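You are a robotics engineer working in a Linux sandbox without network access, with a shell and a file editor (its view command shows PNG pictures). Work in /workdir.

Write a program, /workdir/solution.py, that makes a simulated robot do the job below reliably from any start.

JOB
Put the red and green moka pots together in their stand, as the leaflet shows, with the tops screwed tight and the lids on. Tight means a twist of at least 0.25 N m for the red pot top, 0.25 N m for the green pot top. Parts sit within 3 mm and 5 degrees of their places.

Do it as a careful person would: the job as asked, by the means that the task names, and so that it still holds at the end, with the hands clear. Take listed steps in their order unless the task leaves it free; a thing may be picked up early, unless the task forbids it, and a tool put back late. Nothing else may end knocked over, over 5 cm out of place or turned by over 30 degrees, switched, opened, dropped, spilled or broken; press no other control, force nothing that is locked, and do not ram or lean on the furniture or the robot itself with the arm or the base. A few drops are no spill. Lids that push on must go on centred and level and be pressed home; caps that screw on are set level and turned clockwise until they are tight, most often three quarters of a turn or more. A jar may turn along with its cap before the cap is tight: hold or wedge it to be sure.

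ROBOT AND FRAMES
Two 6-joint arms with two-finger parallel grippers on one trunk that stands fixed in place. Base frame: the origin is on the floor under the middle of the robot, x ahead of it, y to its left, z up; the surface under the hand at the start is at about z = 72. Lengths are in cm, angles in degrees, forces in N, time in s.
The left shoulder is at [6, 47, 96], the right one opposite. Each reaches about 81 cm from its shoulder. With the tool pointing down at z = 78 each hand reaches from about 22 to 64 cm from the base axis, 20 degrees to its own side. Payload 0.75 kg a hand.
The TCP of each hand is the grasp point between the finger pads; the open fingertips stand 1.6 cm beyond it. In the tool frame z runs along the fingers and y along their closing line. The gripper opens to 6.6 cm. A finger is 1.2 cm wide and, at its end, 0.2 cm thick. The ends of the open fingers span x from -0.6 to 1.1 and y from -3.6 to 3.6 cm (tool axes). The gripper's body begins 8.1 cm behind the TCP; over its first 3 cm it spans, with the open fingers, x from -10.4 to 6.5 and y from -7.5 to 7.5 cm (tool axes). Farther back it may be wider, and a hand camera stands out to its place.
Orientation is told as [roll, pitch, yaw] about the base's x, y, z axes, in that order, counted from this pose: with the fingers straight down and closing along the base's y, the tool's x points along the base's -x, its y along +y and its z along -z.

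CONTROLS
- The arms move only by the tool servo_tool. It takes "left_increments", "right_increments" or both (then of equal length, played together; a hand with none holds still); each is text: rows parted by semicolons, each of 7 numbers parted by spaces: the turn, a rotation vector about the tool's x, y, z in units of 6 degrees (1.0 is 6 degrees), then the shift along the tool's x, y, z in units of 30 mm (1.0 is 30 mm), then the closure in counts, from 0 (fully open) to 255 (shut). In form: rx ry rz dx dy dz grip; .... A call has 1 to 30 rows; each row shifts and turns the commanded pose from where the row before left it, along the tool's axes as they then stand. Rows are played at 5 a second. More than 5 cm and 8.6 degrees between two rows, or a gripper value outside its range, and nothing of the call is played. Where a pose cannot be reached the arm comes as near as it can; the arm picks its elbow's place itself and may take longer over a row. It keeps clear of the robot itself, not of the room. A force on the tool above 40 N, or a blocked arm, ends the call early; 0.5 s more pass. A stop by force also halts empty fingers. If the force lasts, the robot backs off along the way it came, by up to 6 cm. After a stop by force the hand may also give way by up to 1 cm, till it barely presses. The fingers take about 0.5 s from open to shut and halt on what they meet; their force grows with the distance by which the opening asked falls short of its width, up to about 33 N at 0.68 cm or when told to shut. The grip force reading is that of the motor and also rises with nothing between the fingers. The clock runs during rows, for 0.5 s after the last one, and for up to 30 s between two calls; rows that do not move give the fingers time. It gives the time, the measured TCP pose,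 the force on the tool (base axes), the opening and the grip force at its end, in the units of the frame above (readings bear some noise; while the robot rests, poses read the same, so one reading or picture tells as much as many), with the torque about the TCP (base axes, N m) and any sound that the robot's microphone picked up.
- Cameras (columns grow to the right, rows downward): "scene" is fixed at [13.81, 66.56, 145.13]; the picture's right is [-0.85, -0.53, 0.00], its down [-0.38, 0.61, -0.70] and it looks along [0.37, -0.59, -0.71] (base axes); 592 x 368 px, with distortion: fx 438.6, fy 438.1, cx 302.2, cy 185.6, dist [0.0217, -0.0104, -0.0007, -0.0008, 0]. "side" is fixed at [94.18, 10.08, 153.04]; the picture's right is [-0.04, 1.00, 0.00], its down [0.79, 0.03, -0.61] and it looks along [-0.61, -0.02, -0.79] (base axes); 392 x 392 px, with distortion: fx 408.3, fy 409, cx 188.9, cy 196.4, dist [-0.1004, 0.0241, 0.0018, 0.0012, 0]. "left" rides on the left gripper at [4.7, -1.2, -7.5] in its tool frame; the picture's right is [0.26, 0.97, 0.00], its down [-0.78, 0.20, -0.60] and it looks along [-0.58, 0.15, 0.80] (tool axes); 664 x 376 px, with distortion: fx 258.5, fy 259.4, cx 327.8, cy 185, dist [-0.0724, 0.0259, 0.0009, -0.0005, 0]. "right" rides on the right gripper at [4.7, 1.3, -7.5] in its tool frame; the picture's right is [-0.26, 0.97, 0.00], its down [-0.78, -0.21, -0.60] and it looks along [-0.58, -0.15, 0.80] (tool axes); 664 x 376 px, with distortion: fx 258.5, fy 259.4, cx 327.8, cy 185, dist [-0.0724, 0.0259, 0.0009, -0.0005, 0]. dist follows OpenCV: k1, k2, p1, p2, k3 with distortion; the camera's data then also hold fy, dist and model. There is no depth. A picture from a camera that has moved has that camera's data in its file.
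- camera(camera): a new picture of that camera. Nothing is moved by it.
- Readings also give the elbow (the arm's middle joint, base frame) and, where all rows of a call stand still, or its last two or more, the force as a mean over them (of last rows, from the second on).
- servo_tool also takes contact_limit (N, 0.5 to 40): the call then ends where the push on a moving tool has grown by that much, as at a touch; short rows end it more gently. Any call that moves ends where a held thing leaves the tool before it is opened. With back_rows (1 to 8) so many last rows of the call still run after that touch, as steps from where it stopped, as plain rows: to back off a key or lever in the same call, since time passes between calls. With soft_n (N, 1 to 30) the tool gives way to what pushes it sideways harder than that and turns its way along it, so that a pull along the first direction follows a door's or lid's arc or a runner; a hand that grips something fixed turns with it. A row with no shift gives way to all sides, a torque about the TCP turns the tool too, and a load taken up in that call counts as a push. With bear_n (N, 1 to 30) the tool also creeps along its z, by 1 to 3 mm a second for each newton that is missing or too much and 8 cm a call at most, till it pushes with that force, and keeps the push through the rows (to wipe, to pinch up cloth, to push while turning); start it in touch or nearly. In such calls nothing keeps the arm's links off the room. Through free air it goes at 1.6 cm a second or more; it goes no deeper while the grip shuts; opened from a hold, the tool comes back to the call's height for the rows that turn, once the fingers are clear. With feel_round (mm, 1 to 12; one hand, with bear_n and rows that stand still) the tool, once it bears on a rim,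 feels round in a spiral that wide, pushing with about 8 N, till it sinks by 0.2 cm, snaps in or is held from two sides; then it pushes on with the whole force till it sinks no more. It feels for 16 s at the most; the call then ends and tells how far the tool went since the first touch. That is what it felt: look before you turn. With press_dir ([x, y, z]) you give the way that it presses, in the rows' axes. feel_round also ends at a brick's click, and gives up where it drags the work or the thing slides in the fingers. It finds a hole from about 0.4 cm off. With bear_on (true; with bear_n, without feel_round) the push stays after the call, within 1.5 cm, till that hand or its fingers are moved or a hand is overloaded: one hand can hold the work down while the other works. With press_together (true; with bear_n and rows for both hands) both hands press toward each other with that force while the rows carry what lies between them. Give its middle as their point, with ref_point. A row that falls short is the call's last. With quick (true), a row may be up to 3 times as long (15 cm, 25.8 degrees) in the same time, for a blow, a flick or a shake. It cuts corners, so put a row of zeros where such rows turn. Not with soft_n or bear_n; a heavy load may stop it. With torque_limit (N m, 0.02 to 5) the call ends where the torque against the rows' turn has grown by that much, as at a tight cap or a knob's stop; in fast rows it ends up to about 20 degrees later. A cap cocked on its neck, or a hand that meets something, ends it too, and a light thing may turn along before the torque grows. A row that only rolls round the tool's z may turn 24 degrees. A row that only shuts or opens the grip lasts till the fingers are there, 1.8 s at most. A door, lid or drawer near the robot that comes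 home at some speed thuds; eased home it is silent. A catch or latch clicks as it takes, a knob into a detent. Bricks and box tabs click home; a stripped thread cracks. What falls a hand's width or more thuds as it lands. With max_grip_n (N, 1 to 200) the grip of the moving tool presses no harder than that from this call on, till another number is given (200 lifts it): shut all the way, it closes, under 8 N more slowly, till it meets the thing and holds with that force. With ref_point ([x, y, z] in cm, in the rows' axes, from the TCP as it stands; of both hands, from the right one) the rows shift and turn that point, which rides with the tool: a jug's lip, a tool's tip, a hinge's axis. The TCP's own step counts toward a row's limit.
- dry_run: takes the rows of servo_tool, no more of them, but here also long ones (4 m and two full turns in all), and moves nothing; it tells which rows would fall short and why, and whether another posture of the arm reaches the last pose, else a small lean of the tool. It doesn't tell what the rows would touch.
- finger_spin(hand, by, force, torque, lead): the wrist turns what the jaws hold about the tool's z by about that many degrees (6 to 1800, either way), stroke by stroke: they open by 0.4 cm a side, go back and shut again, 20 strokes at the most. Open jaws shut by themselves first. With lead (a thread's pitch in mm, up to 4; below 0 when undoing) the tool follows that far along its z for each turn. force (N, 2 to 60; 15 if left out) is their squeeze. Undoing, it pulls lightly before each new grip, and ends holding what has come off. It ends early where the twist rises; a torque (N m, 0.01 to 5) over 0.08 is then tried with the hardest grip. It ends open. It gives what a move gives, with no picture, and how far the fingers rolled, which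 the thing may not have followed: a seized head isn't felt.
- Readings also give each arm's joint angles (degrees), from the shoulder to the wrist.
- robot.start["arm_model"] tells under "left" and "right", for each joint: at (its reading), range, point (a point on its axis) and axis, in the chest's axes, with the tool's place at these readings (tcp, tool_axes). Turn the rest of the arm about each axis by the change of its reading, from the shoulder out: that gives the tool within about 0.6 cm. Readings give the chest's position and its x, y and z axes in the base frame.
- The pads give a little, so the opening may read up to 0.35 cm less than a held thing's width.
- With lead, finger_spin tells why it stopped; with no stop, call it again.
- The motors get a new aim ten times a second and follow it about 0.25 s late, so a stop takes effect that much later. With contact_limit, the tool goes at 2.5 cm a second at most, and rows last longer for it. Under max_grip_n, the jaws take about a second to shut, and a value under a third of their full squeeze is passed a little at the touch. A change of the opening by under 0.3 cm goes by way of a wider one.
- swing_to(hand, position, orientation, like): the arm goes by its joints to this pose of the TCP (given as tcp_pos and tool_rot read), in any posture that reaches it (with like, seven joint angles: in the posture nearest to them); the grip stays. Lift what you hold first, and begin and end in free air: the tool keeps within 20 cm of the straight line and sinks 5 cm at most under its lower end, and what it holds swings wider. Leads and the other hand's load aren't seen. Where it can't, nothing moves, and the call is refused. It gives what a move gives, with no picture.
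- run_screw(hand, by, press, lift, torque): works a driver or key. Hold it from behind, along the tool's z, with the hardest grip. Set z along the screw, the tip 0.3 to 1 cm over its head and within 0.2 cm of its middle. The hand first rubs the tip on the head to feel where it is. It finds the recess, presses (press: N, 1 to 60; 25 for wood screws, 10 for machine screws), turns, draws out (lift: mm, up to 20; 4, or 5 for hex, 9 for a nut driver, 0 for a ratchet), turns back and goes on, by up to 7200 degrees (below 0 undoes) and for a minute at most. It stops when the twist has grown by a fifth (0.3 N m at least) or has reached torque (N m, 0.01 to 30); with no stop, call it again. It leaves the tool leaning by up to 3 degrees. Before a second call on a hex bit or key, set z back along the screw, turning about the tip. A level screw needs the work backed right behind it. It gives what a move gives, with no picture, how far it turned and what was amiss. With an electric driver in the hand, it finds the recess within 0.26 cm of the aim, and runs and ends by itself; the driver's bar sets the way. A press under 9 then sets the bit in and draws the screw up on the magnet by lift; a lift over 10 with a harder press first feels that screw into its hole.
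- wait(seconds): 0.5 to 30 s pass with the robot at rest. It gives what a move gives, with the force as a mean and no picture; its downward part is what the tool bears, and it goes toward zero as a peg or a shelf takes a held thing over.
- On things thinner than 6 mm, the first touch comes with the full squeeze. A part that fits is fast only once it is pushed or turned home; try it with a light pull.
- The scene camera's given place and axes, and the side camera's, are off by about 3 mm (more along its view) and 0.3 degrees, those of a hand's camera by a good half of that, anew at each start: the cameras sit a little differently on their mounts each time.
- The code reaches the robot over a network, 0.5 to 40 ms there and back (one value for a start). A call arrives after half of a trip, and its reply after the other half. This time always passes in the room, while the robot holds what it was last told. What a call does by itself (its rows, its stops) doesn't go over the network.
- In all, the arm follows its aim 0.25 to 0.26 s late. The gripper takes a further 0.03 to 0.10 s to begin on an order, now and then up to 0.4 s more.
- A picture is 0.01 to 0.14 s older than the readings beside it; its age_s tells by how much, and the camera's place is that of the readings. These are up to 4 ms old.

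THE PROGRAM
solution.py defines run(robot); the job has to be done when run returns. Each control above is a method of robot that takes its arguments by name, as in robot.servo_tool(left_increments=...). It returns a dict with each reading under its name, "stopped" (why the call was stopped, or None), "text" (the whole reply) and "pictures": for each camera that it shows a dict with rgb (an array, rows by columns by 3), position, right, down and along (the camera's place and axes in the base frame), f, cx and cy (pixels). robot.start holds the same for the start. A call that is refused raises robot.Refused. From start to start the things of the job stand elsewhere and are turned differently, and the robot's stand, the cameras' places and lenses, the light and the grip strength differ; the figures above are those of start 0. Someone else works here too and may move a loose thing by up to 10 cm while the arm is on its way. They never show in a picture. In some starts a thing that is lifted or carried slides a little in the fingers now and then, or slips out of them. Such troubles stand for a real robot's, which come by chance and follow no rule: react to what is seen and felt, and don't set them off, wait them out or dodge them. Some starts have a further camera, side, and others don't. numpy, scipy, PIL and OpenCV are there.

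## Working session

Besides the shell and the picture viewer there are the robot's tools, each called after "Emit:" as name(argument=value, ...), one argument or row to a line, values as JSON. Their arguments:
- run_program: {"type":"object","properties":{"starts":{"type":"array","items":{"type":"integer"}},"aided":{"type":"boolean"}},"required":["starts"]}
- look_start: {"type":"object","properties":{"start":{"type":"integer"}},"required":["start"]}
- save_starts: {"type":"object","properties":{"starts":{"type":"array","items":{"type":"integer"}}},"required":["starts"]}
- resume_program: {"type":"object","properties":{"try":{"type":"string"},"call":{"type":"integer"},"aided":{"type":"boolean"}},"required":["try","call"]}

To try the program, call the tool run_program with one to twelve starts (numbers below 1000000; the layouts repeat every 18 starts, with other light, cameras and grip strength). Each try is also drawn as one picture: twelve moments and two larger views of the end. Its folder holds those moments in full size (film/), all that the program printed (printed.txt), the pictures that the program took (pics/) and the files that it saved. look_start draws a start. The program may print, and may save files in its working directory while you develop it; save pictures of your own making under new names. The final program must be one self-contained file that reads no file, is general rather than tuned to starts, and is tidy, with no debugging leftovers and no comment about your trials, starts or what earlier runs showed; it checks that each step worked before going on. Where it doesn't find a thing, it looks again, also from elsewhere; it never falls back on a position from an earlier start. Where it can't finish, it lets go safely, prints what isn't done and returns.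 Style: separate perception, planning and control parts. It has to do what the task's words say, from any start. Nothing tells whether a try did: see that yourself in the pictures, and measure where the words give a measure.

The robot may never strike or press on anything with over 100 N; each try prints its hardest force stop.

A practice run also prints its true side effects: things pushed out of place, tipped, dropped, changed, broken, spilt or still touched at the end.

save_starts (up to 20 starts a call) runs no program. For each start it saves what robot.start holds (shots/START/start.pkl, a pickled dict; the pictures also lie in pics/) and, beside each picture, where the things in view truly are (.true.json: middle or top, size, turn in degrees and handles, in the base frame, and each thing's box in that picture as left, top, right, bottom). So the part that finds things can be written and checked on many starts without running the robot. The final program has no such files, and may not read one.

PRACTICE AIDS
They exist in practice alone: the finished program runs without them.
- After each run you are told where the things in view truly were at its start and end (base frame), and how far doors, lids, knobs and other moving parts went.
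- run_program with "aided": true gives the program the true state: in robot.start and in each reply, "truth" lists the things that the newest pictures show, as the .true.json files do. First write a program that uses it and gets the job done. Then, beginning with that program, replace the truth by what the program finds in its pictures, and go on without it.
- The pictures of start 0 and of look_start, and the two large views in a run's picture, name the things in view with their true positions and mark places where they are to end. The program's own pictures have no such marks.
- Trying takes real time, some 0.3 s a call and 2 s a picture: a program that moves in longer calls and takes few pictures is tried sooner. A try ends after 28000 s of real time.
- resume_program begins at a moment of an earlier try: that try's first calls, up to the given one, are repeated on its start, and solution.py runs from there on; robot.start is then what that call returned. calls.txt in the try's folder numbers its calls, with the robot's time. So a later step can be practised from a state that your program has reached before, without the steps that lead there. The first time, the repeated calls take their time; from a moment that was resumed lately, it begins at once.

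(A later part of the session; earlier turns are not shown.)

View /workdir/v/m.png

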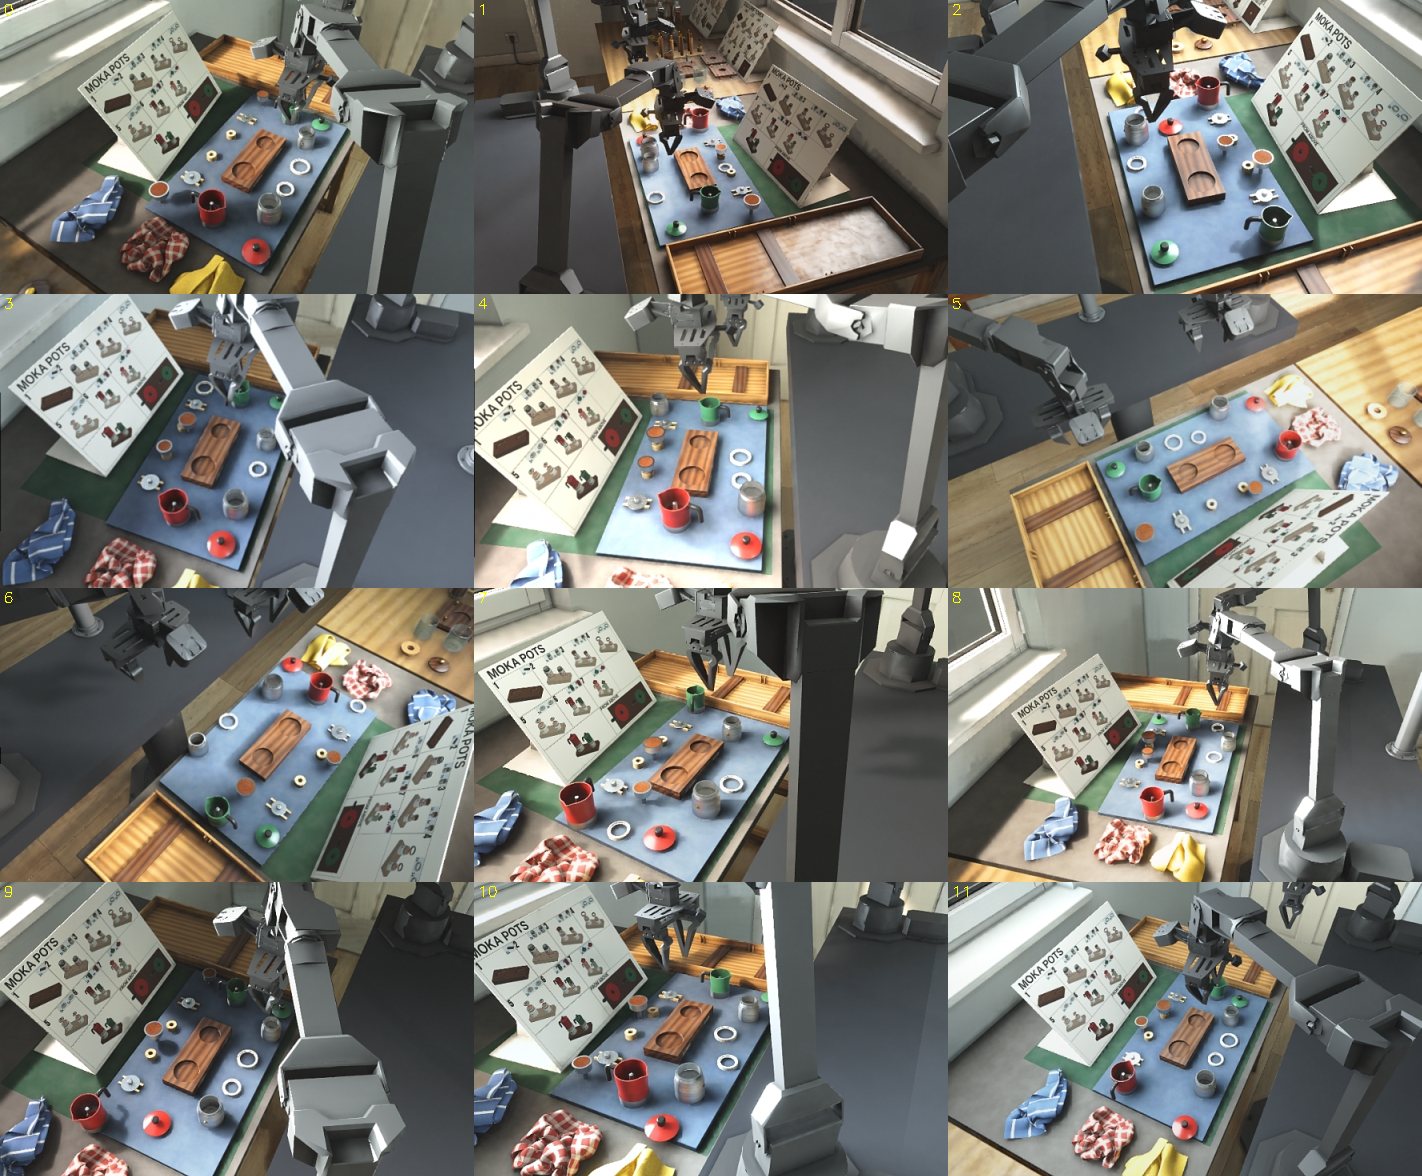

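```bash
cd /workdir; ls; ls src exp runs; cat build.sh
```

```text
build.sh
exp
mont.py
pics
runs
shots
solution.py
src
start0
v
exp:
a2.py
a3.py
a4.py
ba.py
dbg.py
e1.py
e10.py
e11.py
e12.py
e13.py
e2.py
e3.py
e4.py
e5.py
e6.py
e7.py
e8.py
e9.py
fing.py
fit.py
geo.py
h5.py
lib0.py
lib1.py
lib2.py
logm.py
off.py
pba.py
vis.py

runs:
002_start4
003_start0
004_start0
004_start2
004_start5
005_start0
006_start0
007_start0
008_start0
009_start0
010_start0
011_start0
012_start0
013_start0
014_start0
015_start0
016_start0
017_start0

src:
a_geometry.py
b_view.py
c_calib.py
x_arm.py
#!/bin/bash
cd /workdir
case "$1" in
 core) cat src/a_geometry.py src/b_view.py src/c_calib.py src/x_arm.py exp/dbg.py "${@:2}" > solution.py;;
esac
python3 -c "import ast;ast.parse(open('solution.py').read())"
```

```bash
cd /workdir; cat src/a_geometry.py src/b_view.py src/c_calib.py
```

```text
import math
from dataclasses import dataclass, field

import cv2
import numpy as np
from scipy import ndimage, sparse
from scipy.spatial.transform import Rotation

# ======================================================================================
# Geometry and kinematics (cm and radians, unless a name or comment says degrees)
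# ======================================================================================

UP = np.array([0.0, 0.0, 1.0])
TOOL_DOWN = np.diag([-1.0, 1.0, -1.0])
MOVING_JOINTS = [0, 1, 3, 4, 5, 6]
rad, deg, norm = np.radians, np.degrees, np.linalg.norm


def turn(vector):
    """Rotation matrix of a rotation vector."""
    return cv2.Rodrigues(np.asarray(vector, float))[0]


def turn_of(matrix):
    """Rotation vector of a rotation matrix."""
    return Rotation.from_matrix(matrix).as_rotvec()


def nearest_rotation(matrix):
    left, _, right = np.linalg.svd(matrix)
    return left @ right


def wrap(angle):
    return (angle + np.pi) % (2 * np.pi) - np.pi


def bearing(vector):
    return math.atan2(vector[1], vector[0])


def level(angle):
    """Level unit vector with this bearing."""
    return np.array([math.cos(angle), math.sin(angle), 0.0])


def at_height(point, z):
    return np.array([point[0], point[1], z], float)


def hand_axes(yaw, lean=0.0):
    """Tool axes with the camera facing `yaw` and the fingers leaning that way by `lean`."""
    return turn(UP * yaw) @ turn([0.0, -lean, 0.0]) @ TOOL_DOWN


@dataclass
class Pose:
    point: np.ndarray
    axes: np.ndarray

    def to_world(self, local):
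        return self.point + np.asarray(local) @ self.axes.T

    def to_local(self, world):
        return (np.asarray(world) - self.point) @ self.axes

    def shifted(self, shift):
        return Pose(self.point + shift, self.axes)

    def turned(self, vector, about):
        rotation = turn(vector)
        return Pose(about + rotation @ (self.point - about), rotation @ self.axes)

    def error_to(self, other):
        return np.r_[other.point - self.point, turn_of(other.axes @ self.axes.T)]


class Chain:
    """The six joints of one arm."""

    def __init__(self, model, chest):
        self.home = rad(np.array(model["at"])[MOVING_JOINTS])
        self.limits = rad(np.array(model["range"])[MOVING_JOINTS])
        self.points = chest.to_world(np.array(model["point"])[MOVING_JOINTS])
        axes = np.array(model["axis"])[MOVING_JOINTS] @ chest.axes.T
        self.axes = axes / norm(axes, axis=1)[:, None]
        tool_axes = nearest_rotation(chest.axes @ np.array(model["tool_axes"]).T)
        self.tool = Pose(chest.to_world(model["tcp"]), tool_axes)
        self.shoulder, elbow, wrist = self.points[[1, 2, 4]]
        self.span = norm(elbow - self.shoulder) + norm(wrist - elbow)
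        self.hand_length = norm(self.tool.point - wrist)

    def state(self, joints):
        """Tool pose, Jacobian and a point on each joint's axis."""
        rotation, shift = np.eye(3), np.zeros(3)
        axes, points = np.zeros((6, 3)), np.zeros((6, 3))
        for i in range(6):
            axes[i], points[i] = rotation @ self.axes[i], rotation @ self.points[i] + shift
            rotation = rotation @ turn(self.axes[i] * (joints[i] - self.home[i]))
            shift = points[i] - rotation @ self.points[i]
        pose = Pose(rotation @ self.tool.point + shift, rotation @ self.tool.axes)
        return pose, np.vstack([np.cross(axes, pose.point - points).T, axes.T]), points

    def pose(self, joints):
        return self.state(joints)[0]

    def solve(self, pose, seed):
        """Joint angles near `seed` that bring the tool to `pose`, or as near as they can."""
        joints = np.array(seed, float)
        for _ in range(40):
            reached, jacobian, _ = self.state(joints)
            error = reached.error_to(pose)
            if np.abs(error).max() < 1e-5:
                break
            step = np.linalg.solve(jacobian.T @ jacobian + 1e-4 * np.eye(6), jacobian.T @ error)
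            joints += step * min(1.0, 0.25 / np.abs(step).max())
        return joints

    def wrist(self, pose):
        return pose.point - self.hand_length * pose.axes[:, 2]

    def slack(self, pose):
        """How much farther the arm could stretch with the hand turned as in `pose`."""
        return self.span - norm(self.wrist(pose) - self.shoulder)

    def heading(self, point):
        return bearing(point - self.shoulder)

    def roll(self, pose):
        """About the angle of the last joint in `pose`."""
        return wrap(bearing(pose.axes[:, 1]) - np.pi / 2 - self.heading(self.wrist(pose)))


# ======================================================================================
# Perception: pictures and edges
# ======================================================================================

# Outline of the finger on the tool's +y side, with y counted from its pad.
FINGER_OUTLINE = np.array(
    [(x, y, 1.65) for x in (-0.6, 0.8) for y in (0.0, 0.3)]
    + [(x, y, -3.7) for x in (-2.9, 1.3) for y in (0.3, 2.2)]
    + [(1.9, 1.2, -3.7), (1.9, 2.6, -3.7)]
    + [(x, y, -6.0) for x in (-3.5, 1.6) for y in (0.3, 4.0)])


def sample(image, pixels):
    """Bilinear samples of an image at an array of (column, row) places."""
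    flat = np.asarray(pixels, np.float32).reshape(-1, 2)
    padded = np.vstack([flat, np.zeros((-len(flat) % 512, 2), np.float32)]).reshape(-1, 512, 2)
    values = cv2.remap(image, padded, None, cv2.INTER_LINEAR, borderMode=cv2.BORDER_CONSTANT)
    values = values.reshape(-1, *image.shape[2:])[:len(flat)]
    return values.reshape(pixels.shape[:-1] + image.shape[2:])


class View:
    """A hand camera's picture, with the arm's readings when it was taken."""

    def __init__(self, picture, side, joints, read_tool, opening):
        self.rgb = np.ascontiguousarray(picture["rgb"])
        self.side, self.joints, self.opening = side, joints, opening
        self.focal = np.array([picture["f"], picture.get("fy", picture["f"])], float)
        self.middle = np.array([picture["cx"], picture["cy"]], float)
        self.distortion = np.array(picture.get("dist", np.zeros(5)), float)
        axes = nearest_rotation(np.array([picture[k] for k in ("right", "down", "along")]).T)
        self.camera, self.tool = Pose(np.array(picture["position"], float), axes), read_tool
        self.mount = Pose(read_tool.to_local(self.camera.point), read_tool.axes.T @ axes)
        self.tone = cv2.GaussianBlur(self.rgb.astype(np.float32) / 255, (0, 0), 0.6) ** 0.7
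        self.free = self.free_mask()

    def free_mask(self):
        """1 where the picture shows the room, 0 where it shows the hand's own fingers."""
        mask = np.zeros(self.rgb.shape[:2], np.uint8)
        mask[2:-2, 2:-2] = 1
        for sign in (1, -1):
            outline = (FINGER_OUTLINE + [0, self.opening / 2, 0]) * [1, sign, 1]
            pixels = self.project(self.tool.to_world(outline))
            cv2.fillConvexPoly(mask, cv2.convexHull(pixels.round().astype(np.int32)), 0)
        return cv2.erode(mask, np.ones((7, 7), np.uint8)).astype(np.float32)

    def hide(self, points):
        """Leaves the convex thing with these corner points out of the picture's free part."""
        hull = cv2.convexHull(self.project(points).round().astype(np.int32))
        cv2.fillConvexPoly(self.free, hull, 0)
        cv2.polylines(self.free, [hull], True, 0, 5)

    def project(self, points):
        local = self.camera.to_local(points)
        depth = np.maximum(local[..., 2], 0.05)
        x, y = local[..., 0] / depth, local[..., 1] / depth
        r2 = np.minimum(x * x + y * y, 9.0)
        k1, k2, p1, p2, k3 = self.distortion
        gain = 1 + r2 * (k1 + r2 * (k2 + r2 * k3))
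        bent = np.stack([x * gain + 2 * p1 * x * y + p2 * (r2 + 2 * x * x),
                         y * gain + p1 * (r2 + 2 * y * y) + 2 * p2 * x * y], -1)
        return np.clip(bent * self.focal + self.middle, -4000, 4000)

    def undistort(self, pixels):
        matrix = np.diag(np.r_[self.focal, 1.0])
        matrix[:2, 2] = self.middle
        pixels = np.asarray(pixels, float).reshape(-1, 1, 2)
        flat = cv2.undistortPointsIter(pixels, matrix, self.distortion, None, None, (3, 30, 1e-8))
        return flat.reshape(-1, 2)

    def sees(self, points):
        return sample(self.free, self.project(points)) > 0.99

    def normals(self, points, tangents):
        """Pixels of points on a curve and the curve's normals in the picture."""
        pixels = self.project(points)
        along = self.project(points + 0.01 * tangents) - pixels
        along /= norm(along, axis=-1, keepdims=True) + 1e-12
        return pixels, np.stack([-along[..., 1], along[..., 0]], -1)

    def trace(self, points, tangents, reach):
        """The edge within `reach` pixels of each point: its offset, strength and sign."""
        pixels, normals = self.normals(points, tangents)
        steps = np.arange(-reach - 0.75, reach + 0.8, 0.25)
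        profile = sample(self.tone, pixels[:, None] + steps[:, None] * normals[:, None])
        change, steps = profile[:, 4:] - profile[:, :-4], steps[2:-2]
        strength = norm(change, axis=2)
        peak = np.zeros(strength.shape, bool)
        peak[:, 1:-1] = (strength[:, 1:-1] >= strength[:, :-2]) & (strength[:, 1:-1] > strength[:, 2:])
        merit = peak * np.sqrt(strength) * np.exp(-0.5 * (steps / reach) ** 2)
        rows, best = np.arange(len(points)), np.clip(merit.argmax(1), 1, len(steps) - 2)
        before, top, after = (strength[rows, best + k] for k in (-1, 0, 1))
        fine = np.clip(0.5 * (before - after) / (before - 2 * top + after - 1e-9), -1, 1)
        visible = sample(self.free, pixels) > 0.99
        found = visible & (merit.max(1) > 0)
        return Trace(pixels, normals, steps[best] + 0.25 * fine, top * found,
                     np.sign(change[rows, best].sum(1)), visible)


@dataclass
class Trace:
    pixels: np.ndarray
    normals: np.ndarray
    offset: np.ndarray
    strength: np.ndarray
    sign: np.ndarray
    visible: np.ndarray


@dataclass
class Outline:
    """Edges of a thing as points with tangents, in the thing's own frame."""
    points: np.ndarray
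    tangents: np.ndarray

    @staticmethod
    def rings(rings, spacing=0.2):
        points, tangents = [], []
        for radius, height in rings:
            count = max(16, int(2 * np.pi * radius / spacing))
            angle = np.arange(count) * 2 * np.pi / count
            cos, sin, one = np.cos(angle), np.sin(angle), np.ones(count)
            points.append(np.c_[radius * cos, radius * sin, height * one])
            tangents.append(np.c_[-sin, cos, 0 * one])
        return Outline(np.vstack(points), np.vstack(tangents))

    @staticmethod
    def rectangle(length, width, height, spacing):
        corners = np.array([(1, 1), (-1, 1), (-1, -1), (1, -1)]) * [length / 2, width / 2]
        points, tangents = [], []
        for start, end in zip(corners, np.roll(corners, -1, 0)):
            count = int(norm(end - start) / spacing)
            share = (np.arange(count)[:, None] + 0.5) / count
            points.append(np.c_[start + share * (end - start), np.full(count, height)])
            tangents.append(np.tile(np.r_[(end - start) / norm(end - start), 0.0], (count, 1)))
        return Outline(np.vstack(points), np.vstack(tangents))

    def shifted(self, shift):
        return Outline(self.points + shift, self.tangents)

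    def __add__(self, other):
        return Outline(np.vstack([self.points, other.points]), np.vstack([self.tangents, other.tangents]))


@dataclass
class Fit:
    pose: Pose
    support: float  # share of the visible outline that lies on an edge
    seen: float     # share of the outline that is visible


def search_outline(views, outline, pose, span, step=0.1):
    """The level shift of `pose`, within `span`, at which the outline lies best on edges."""
    ticks = np.arange(-span, span + 1e-6, step)
    shifts = np.stack(np.meshgrid(ticks, ticks, [0.0]), -1).reshape(-1, 1, 3)
    points = pose.to_world(outline.points[::2]) + shifts
    tangents = outline.tangents[::2] @ pose.axes.T
    total, count = 0.0, 0.0
    for view in views:
        pixels, normals = view.normals(points, tangents)
        soft = cv2.GaussianBlur(view.tone, (0, 0), 1.0)
        slope_x, slope_y = (sample(cv2.Sobel(soft, -1, *order), pixels) for order in ((1, 0), (0, 1)))
        across = norm(slope_x * normals[..., :1] + slope_y * normals[..., 1:], axis=-1)
        along = norm(slope_x * normals[..., 1:] - slope_y * normals[..., :1], axis=-1)
        visible = sample(view.free, pixels) > 0.99
        total = total + (visible * (across - 2 * along).clip(0) / (across + 0.25)).sum(1)
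        count = count + visible.sum(1)
    score = total / (count + 0.25 * points.shape[1])
    return pose.shifted(shifts[np.argmax(score), 0])


def fit_outline(views, outline, pose, spread, reaches=(4, 3, 2, 1.5, 1.5)):
    """Refines `pose` so that the outline lies on the edges in the views.

    `spread` is how far the pose may be off: three shifts and three turns along its own axes.
    Bright things bleed into dark ones in a picture; that shift is fitted along with the pose.
    """
    start, bleed = pose, 0.1
    frame = np.kron(np.eye(2), start.axes)
    prior = np.zeros((7, 7))
    prior[:6, :6] = frame @ np.diag(1 / np.square(spread)) @ frame.T
    prior[6, 6] = 1 / 0.1 ** 2
    for reach in reaches:
        points, tangents = pose.to_world(outline.points), outline.tangents @ pose.axes.T
        traces = [view.trace(points, tangents, reach) for view in views]
        rows = []
        for view, trace in zip(views, traces):
            slope = np.stack([((view.project(points + 0.01 * axis) - trace.pixels) * trace.normals).sum(1)
                              for axis in np.eye(3)], 1) / 0.01
            rows.append(np.c_[slope, np.cross(points - pose.point, slope), -trace.sign])
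        rows = np.vstack(rows)
        offset = np.concatenate([trace.offset for trace in traces])
        strength = np.concatenate([trace.strength for trace in traces])
        wanted = np.r_[pose.error_to(start), 0.1]
        step = np.r_[np.zeros(6), bleed]
        for _ in range(4):
            miss = offset - rows @ step
            weight = strength ** 2 / (strength ** 2 + 0.04 ** 2) / (1 + (miss / (0.4 * reach)) ** 2) ** 2
            weighted = rows.T * weight
            step = np.linalg.solve(weighted @ rows + prior, weighted @ offset + prior @ wanted)
        pose, bleed = Pose(pose.point + step[:3], turn(step[3:6]) @ pose.axes), step[6]
    visible = np.concatenate([trace.visible for trace in traces])
    hits = (np.abs(offset - rows @ step) < 0.6) & (strength > 0.025)
    return Fit(pose, hits.sum() / max(visible.sum(), 1), visible.mean())


class Calibration:
    """What an arm's readings are off by: its joints' zeros and its camera's seat."""

    SPREAD = np.r_[rad([1.0, 1.0, 1.0, 3.0, 3.0, 3.0]), [0.17] * 3, rad([0.17] * 3)]

    def __init__(self, chain):
        self.chain, self.values = chain, np.zeros(12)

    @property
    def offsets(self):
        return self.values[:6]

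    def tool(self, joints):
        return self.chain.pose(joints + self.offsets)

    def place(self, view):
        """Sets the view's camera pose. Returns how that pose changes with the values."""
        tool, jacobian, _ = self.chain.state(view.joints + self.offsets)
        view.tool = tool
        view.camera = Pose(tool.to_world(view.mount.point + self.values[6:9]),
                           tool.axes @ turn(self.values[9:]) @ view.mount.axes)
        jacobian[:3] += np.cross(jacobian[3:].T, view.camera.point - tool.point).T
        return np.hstack([jacobian, np.kron(np.eye(2), tool.axes)])
```

```bash
cd /workdir; cat src/x_arm.py exp/dbg.py exp/h5.py
```

```text
# ======================================================================================
# Control: one arm
# ======================================================================================

OPEN_WIDTH = 6.6
ROW_SHIFT, ROW_TURN = 3.0, rad(6.0)
SHOULDER = 1
SINKING_LEAD = rad(0.45)       # what the shoulder's command must be ahead for it to sink
RISING_LEAD = rad(-0.036)      # the same for rising, for each cm of reach


class Arm:
    """Moves one hand in the calibrated frame and takes its pictures."""

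    def __init__(self, robot, readings, side):
        self.robot, self.readings, self.side = robot, readings, side
        chest = Pose(np.array(readings["chest position"]), nearest_rotation(np.array(readings["chest axes"]).T))
        self.chain = Chain(readings["arm_model"][side], chest)
        self.calibration = Calibration(self.chain)
        self.closure = 0
        self.command, self.command_known = self.joints, False

    def read(self, name):
        return self.readings[f"{self.side}_{name}"]

    @property
    def read_pose(self):
        axes = Rotation.from_euler("xyz", self.read("tool_rot"), degrees=True).as_matrix() @ TOOL_DOWN
        return Pose(np.array(self.read("tcp_pos")), axes)

    @property
    def joints(self):
        """The joints' readings, refined by the finer reading of the tool's pose."""
        joints = rad(np.array(self.read("joint angles"))[MOVING_JOINTS])
        pose, jacobian, _ = self.chain.state(joints)
        weight = np.r_[[rad(0.03) / 0.01] * 3, [1.0] * 3]
        rows = np.vstack([jacobian * weight[:, None], np.eye(6)])
        wanted = np.r_[pose.error_to(self.read_pose) * weight, np.zeros(6)]
        return joints + np.linalg.lstsq(rows, wanted, rcond=None)[0]

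    @property
    def pose(self):
        return self.calibration.tool(self.joints)

    @property
    def opening(self):
        return self.read("grip_width")

    @property
    def push(self):
        """The upward force on the tool, with the joints' friction in it."""
        return self.read("contact_force")[2]

    def look(self):
        picture = self.robot.camera(camera=self.side)["pictures"][self.side]
        view = View(picture, self.side, self.joints, self.read_pose, self.opening)
        self.calibration.place(view)
        return view

    def play(self, commands, **options):
        """Plays a list of joint commands, a row or more each. Returns why it stopped, if it did."""
        rows, last = [], self.chain.pose(self.command)
        for joints in commands:
            pose = self.chain.pose(joints)
            shift, spin = pose.point - last.point, turn_of(last.axes.T @ pose.axes)
            count = max(1, math.ceil(norm(shift) / 4.5), math.ceil(deg(norm(spin)) / 8.0))
            for i in range(count):
                local = shift @ last.axes @ turn(spin * i / count)
                numbers = np.r_[spin / ROW_TURN, local / ROW_SHIFT] / count
                rows.append(" ".join(f"{n:.5f}" for n in numbers) + f" {self.closure}")
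            last = pose
        for first in range(0, len(rows), 30):
            increments = {f"{self.side}_increments": "; ".join(rows[first:first + 30])}
            reply = self.robot.servo_tool(**increments, **options)
            self.readings.update(reply)
            if reply["stopped"]:
                self.command, self.command_known = self.joints, False
                return reply["stopped"]
        self.command = commands[-1]
        return None

    def shoulder_lead(self, joints, sinking):
        wrist = self.chain.wrist(self.chain.pose(joints))
        return SINKING_LEAD if sinking else RISING_LEAD * norm((wrist - self.chain.shoulder)[:2])

    def follow(self, poses, fine=False, rest=0, **options):
        """Goes through the poses, with the shoulder's friction made up for.

        With `fine`, the trim that the other joints have been given stays.
        """
        offsets, last = self.calibration.offsets, self.joints
        trim, commands = self.command - last, []
        for pose in poses:
            joints = self.chain.solve(pose, last + offsets) - offsets
            change = joints[SHOULDER] - last[SHOULDER]
            if abs(change) > rad(0.1):
                lead = self.shoulder_lead(joints, change > 0)
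                if abs(lead - trim[SHOULDER]) > rad(0.6) or not fine:
                    trim[SHOULDER] = lead
                    if not commands:
                        commands.append(last + trim)
            if not fine:
                trim[np.arange(6) != SHOULDER] *= 0.5
            commands.append(joints + trim)
            last = joints
        before = self.joints
        stopped = self.play(commands + commands[-1:] * rest, **options)
        travel = (self.joints - before)[SHOULDER]
        if not (stopped or self.command_known) and abs(travel) > rad(1.0):
            self.command, self.command_known = self.joints, True
            self.command[SHOULDER] += trim[SHOULDER]
        return stopped

    def move(self, pose, step=3.0, **options):
        """Goes straight to `pose`, `step` cm a row."""
        start = self.pose
        error = start.error_to(pose)
        count = max(1, math.ceil(norm(error[:3]) / step), math.ceil(norm(error[3:]) / ROW_TURN))
        poses = [Pose(start.point + error[:3] * share, turn(error[3:] * share) @ start.axes)
                 for share in np.arange(1, count + 1) / count]
        return self.follow(poses, **options)

    def error(self, goal, tip):
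        """How far the point `tip` of the tool frame, and the tool's axes, are from `goal`."""
        pose = self.pose
        return np.r_[goal.to_world(tip) - pose.to_world(tip), pose.error_to(goal)[3:]]

    def nudge(self, error, tip, sink=0.0, gain=0.6):
        """One small step against the error, sideways and in angle, and `sink` cm down."""
        pose, jacobian, _ = self.chain.state(self.joints + self.calibration.offsets)
        jacobian[:3] += np.cross(jacobian[3:].T, pose.axes @ tip).T
        step = np.linalg.solve(jacobian, [0, 0, -sink, 0, 0, 0])
        weight = 1 / np.r_[0.04, 0.04, 0.4, rad([0.6, 0.6, 0.6])]
        rows = np.vstack([jacobian * weight[:, None], np.diag(1 / rad([1.0, 0.01, 1.0, 1.0, 1.0, 1.0]))])
        wanted = np.r_[error * [1, 1, 0, 1, 1, 1] * weight, np.zeros(6)]
        return self.play([self.command + step + gain * np.linalg.lstsq(rows, wanted, rcond=None)[0]])

    def settle(self, goal, tip=(0, 0, 0), within=0.06, angle=rad(0.8), tries=10):
        """Brings the point `tip` of the tool frame over or under where `goal` has it."""
        for attempt in range(tries + 1):
            error = self.error(goal, tip)
            if norm(error[:2]) < within and norm(error[3:]) < angle:
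                return True
            if attempt == tries or self.nudge(error, tip):
                return False

    def sink(self, goal, tip=(0, 0, 0), within=0.1, force=8.0, step=0.25):
        """Sinks to `goal` in small steps, keeping in line. Returns the height that is left."""
        waited = 0
        for _ in range(80):
            error = self.error(goal, tip)
            if -error[2] < 0.08 or self.push > force:
                break
            waited = waited + 1 if norm(error[:2]) > within and waited < 3 else 0
            if self.nudge(error, tip, 0.0 if waited else min(step, max(-error[2] * 0.7, 0.1))):
                break
        return -self.error(goal, tip)[2]

    def set_opening(self, width, force=200):
        self.closure = int(np.clip(round(255 * (1 - width / OPEN_WIDTH)), 0, 255))
        return self.play([self.command], max_grip_n=force)


import pickle
np.set_printoptions(precision=2,suppress=True,linewidth=200)
class Rec:
    """records pictures and truth"""
    def __init__(s,robot):
        s.r=robot;s.start=robot.start;s.Refused=robot.Refused;s.last=dict(robot.start);s.log=[];s.truth={};s.tag='';s.n=0;s.note(robot.start);s.f=open('trace.txt','w')
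    def note(s,r):
        for t in (r.get('truth') or []): s.truth[t['name']]=t
    def __getattr__(s,name):
        def f(**k):
            r=getattr(s.r,name)(**k);s.last.update(r);s.note(r);s.n+=1
            if name!='camera':
                d='left' if ('left_increments' in k or k.get('hand')=='left') else 'right'
                s.f.write(f"{s.n} {name} {d} rows {k.get(d+'_increments','').count(';')+1} { {a:b for a,b in k.items() if not a.endswith('increments')} } p {r.get(d+'_tcp_pos')} rot {r.get(d+'_tool_rot')} F {r.get(d+'_contact_force')} M {r.get(d+'_moment')} w {r.get(d+'_grip_width')} {r.get(d+'_finger_force')} {[l for l in r['text'].split(chr(10)) if not l.startswith(('left','right','chest','time','stops so'))]}\n");s.f.flush()
            if name=='camera': s.log.append(dict(tag=s.tag,n=s.n,cam=k['camera'],pic=r['pictures'][k['camera']],truth=dict(s.truth),read={k:v for k,v in s.last.items() if k not in('pictures','text','truth')}))
            return r
        return f
    def save(s,**k): pickle.dump(dict(log=s.log,model=s.start.get('arm_model'),**k),open('log.pkl','wb'))
def tr(R,*ns):
    for n in ns:
        t=R.truth[n];print('   truth',n,t['centre'],'yaw',t['yaw'],'tilt',t['tilt'],t['foot_top_z'])
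def show(A,tag):
    L=A.readings;d=A.side;P=A.pose
    print(tag,'#',A.robot.n,'p',P.point,'rpy',Rotation.from_matrix(P.axes@TOOL_DOWN).as_euler('xyz',degrees=True).round(1),'F',L[d+'_contact_force'],'M',L[d+'_moment'],'w',L[d+'_grip_width'],L[d+'_finger_force'],[l[:150] for l in L['text'].split('\n') if not l.startswith(('left','right','chest','time','stops so'))] or '')
CALX={'left':np.array([0.27,0.48,-0.33,-1.76,1.48,1.54,0.14,0.03,0.11,0.11,-0.28,-0.03]),'right':np.array([0.67,0.26,0,-1.15,-0.38,0.73,-0.08,0.08,-0.02,0.01,-0.11,-0.01])}
def arms0(robot):
    R=Rec(robot);rd=dict(robot.start)
    if 'arm_model' not in rd: rd['arm_model']=pickle.load(open('/workdir/shots/0/start.pkl','rb'))['arm_model']
    out=[]
    for s in('left','right'):
        A=Arm(R,rd,s);x=CALX[s].copy();x[:6]=rad(x[:6]);x[9:]=rad(x[9:]);A.calibration.values=x;out.append(A)
    return R,*out
BZ=73.1
RINGS={'boiler':[(2.4,6.2),(2.17,6.2)],'funnel':[(2.4,5.25),(2.02,5.25)],'gasket':[(2.65,.8),(1.95,.55)],'plate':[(2.25,.15)],'top':[(3.1,7.4),(2.87,7.4),(.42,6.2)],'lid':[(3.1,.8),(.57,3.1)],'pocket':[(3.07,0)]}
STAND=Outline.rectangle(21,8.4,2.4,.3)+Outline.rings([(3.07,2.4)]).shifted([-6,0,0])+Outline.rings([(2.67,2.4)]).shifted([6,0,0])
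OFF=np.array([-.33,.32,-.1])
def cyl(p,r,h): return p+Outline.rings([(r,0),(r,h)],.6).points
def ring(v,rings,p,zs=.02,span=.5,tilt=.005,tag=''):
    o=Outline.rings(rings);P=Pose(np.array(p,float),np.eye(3))
    if span: P=search_outline([v],o,P,span)
    f=fit_outline([v],o,P,[1,1,zs,tilt,tilt,1e-3]);print('  ring',tag,f.pose.point,'tilt',deg(f.pose.axes[:2,2]),'sup %.2f seen %.2f'%(f.support,f.seen));return f.pose
def tc(R,n): return np.array(R.truth[n]['centre'])+OFF
def find(A,kind,p,span=.8,zs=.05,tag='',tilt=.005):
    A.robot.tag=kind+' '+tag;v=A.look();return ring(v,RINGS[kind],p,zs,span,tilt,kind+' '+tag).point,v
def rise(A,z,step=1.):
    P=A.pose
    for k in range(3):
        if A.pose.point[2]<z-.7: A.move(Pose(at_height(P.point,z),P.axes),step,fine=True)
def hover(A,p,yaw,z=92):
    rise(A,z,1.5);A.move(Pose(at_height(p,z),hand_axes(rad(yaw))))
def stand(A,hide=None):
    R=A.robot;R.tag='stand';v=A.look();t=R.truth['pot stand']
    if hide is not None: v.hide(hide)
    P=Pose(at_height(np.array(t['centre'])+OFF,BZ),turn(UP*rad(t['yaw'])))
    f=fit_outline([v],STAND,P,[.5,.5,.1,.005,.005,.02]);print('  stand',f.pose.point,deg(bearing(f.pose.axes[:,0])).round(2),'sup %.2f seen %.2f'%(f.support,f.seen),t['centre'],t['yaw'])
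    return f.pose.to_world([-6,0,2.4])
def pick(A,kind,name,foot,gz,yaw,force=12):
    R=A.robot;ax=hand_axes(rad(yaw))
    for k in range(2):
        t=R.truth[name];c=np.array(t['centre'])+OFF
        if kind=='top': c+=1.6*level(rad(t['yaw']))
        hover(A,c,yaw);A.move(Pose(at_height(c,foot+gz+3.5),ax),rest=1)
        c0=t['centre'];c,_=find(A,kind,at_height(c,foot),tag='pre')
        if R.truth[name]['centre']==c0: break
    P=Pose(at_height(c,foot+gz),ax);A.move(P.shifted(UP*2.5),.5,fine=True);A.settle(P)
    left=A.sink(P);A.set_opening(0,force);show(A,'grip %s left %.2f'%(kind,left))
    c,v=find(A,kind,c,0,tag='gripped');loc=v.tool.to_local(c);print('  local',loc)
    return loc
def over(A,kind,loc,target,yaw,above):
    ax=hand_axes(rad(yaw));P=Pose(target-ax@loc,ax)
    hover(A,P.point,yaw,max(93,P.point[2]+above+4));A.move(P.shifted(UP*above),1.,rest=1)
    c,v=find(A,kind,A.pose.to_world(loc),0,tag='held');loc=v.tool.to_local(c);print('  local',loc)
    return loc,v,c
def down(A,loc,target,yaw,tag,**k):
    ax=hand_axes(rad(yaw));P=Pose(target-ax@loc,ax);A.settle(P,loc);n=A.robot.n
    left=A.sink(P,loc,**k);show(A,tag+' left %.2f calls %d err %s'%(left,A.robot.n-n,A.error(P,loc)[:2]))
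```

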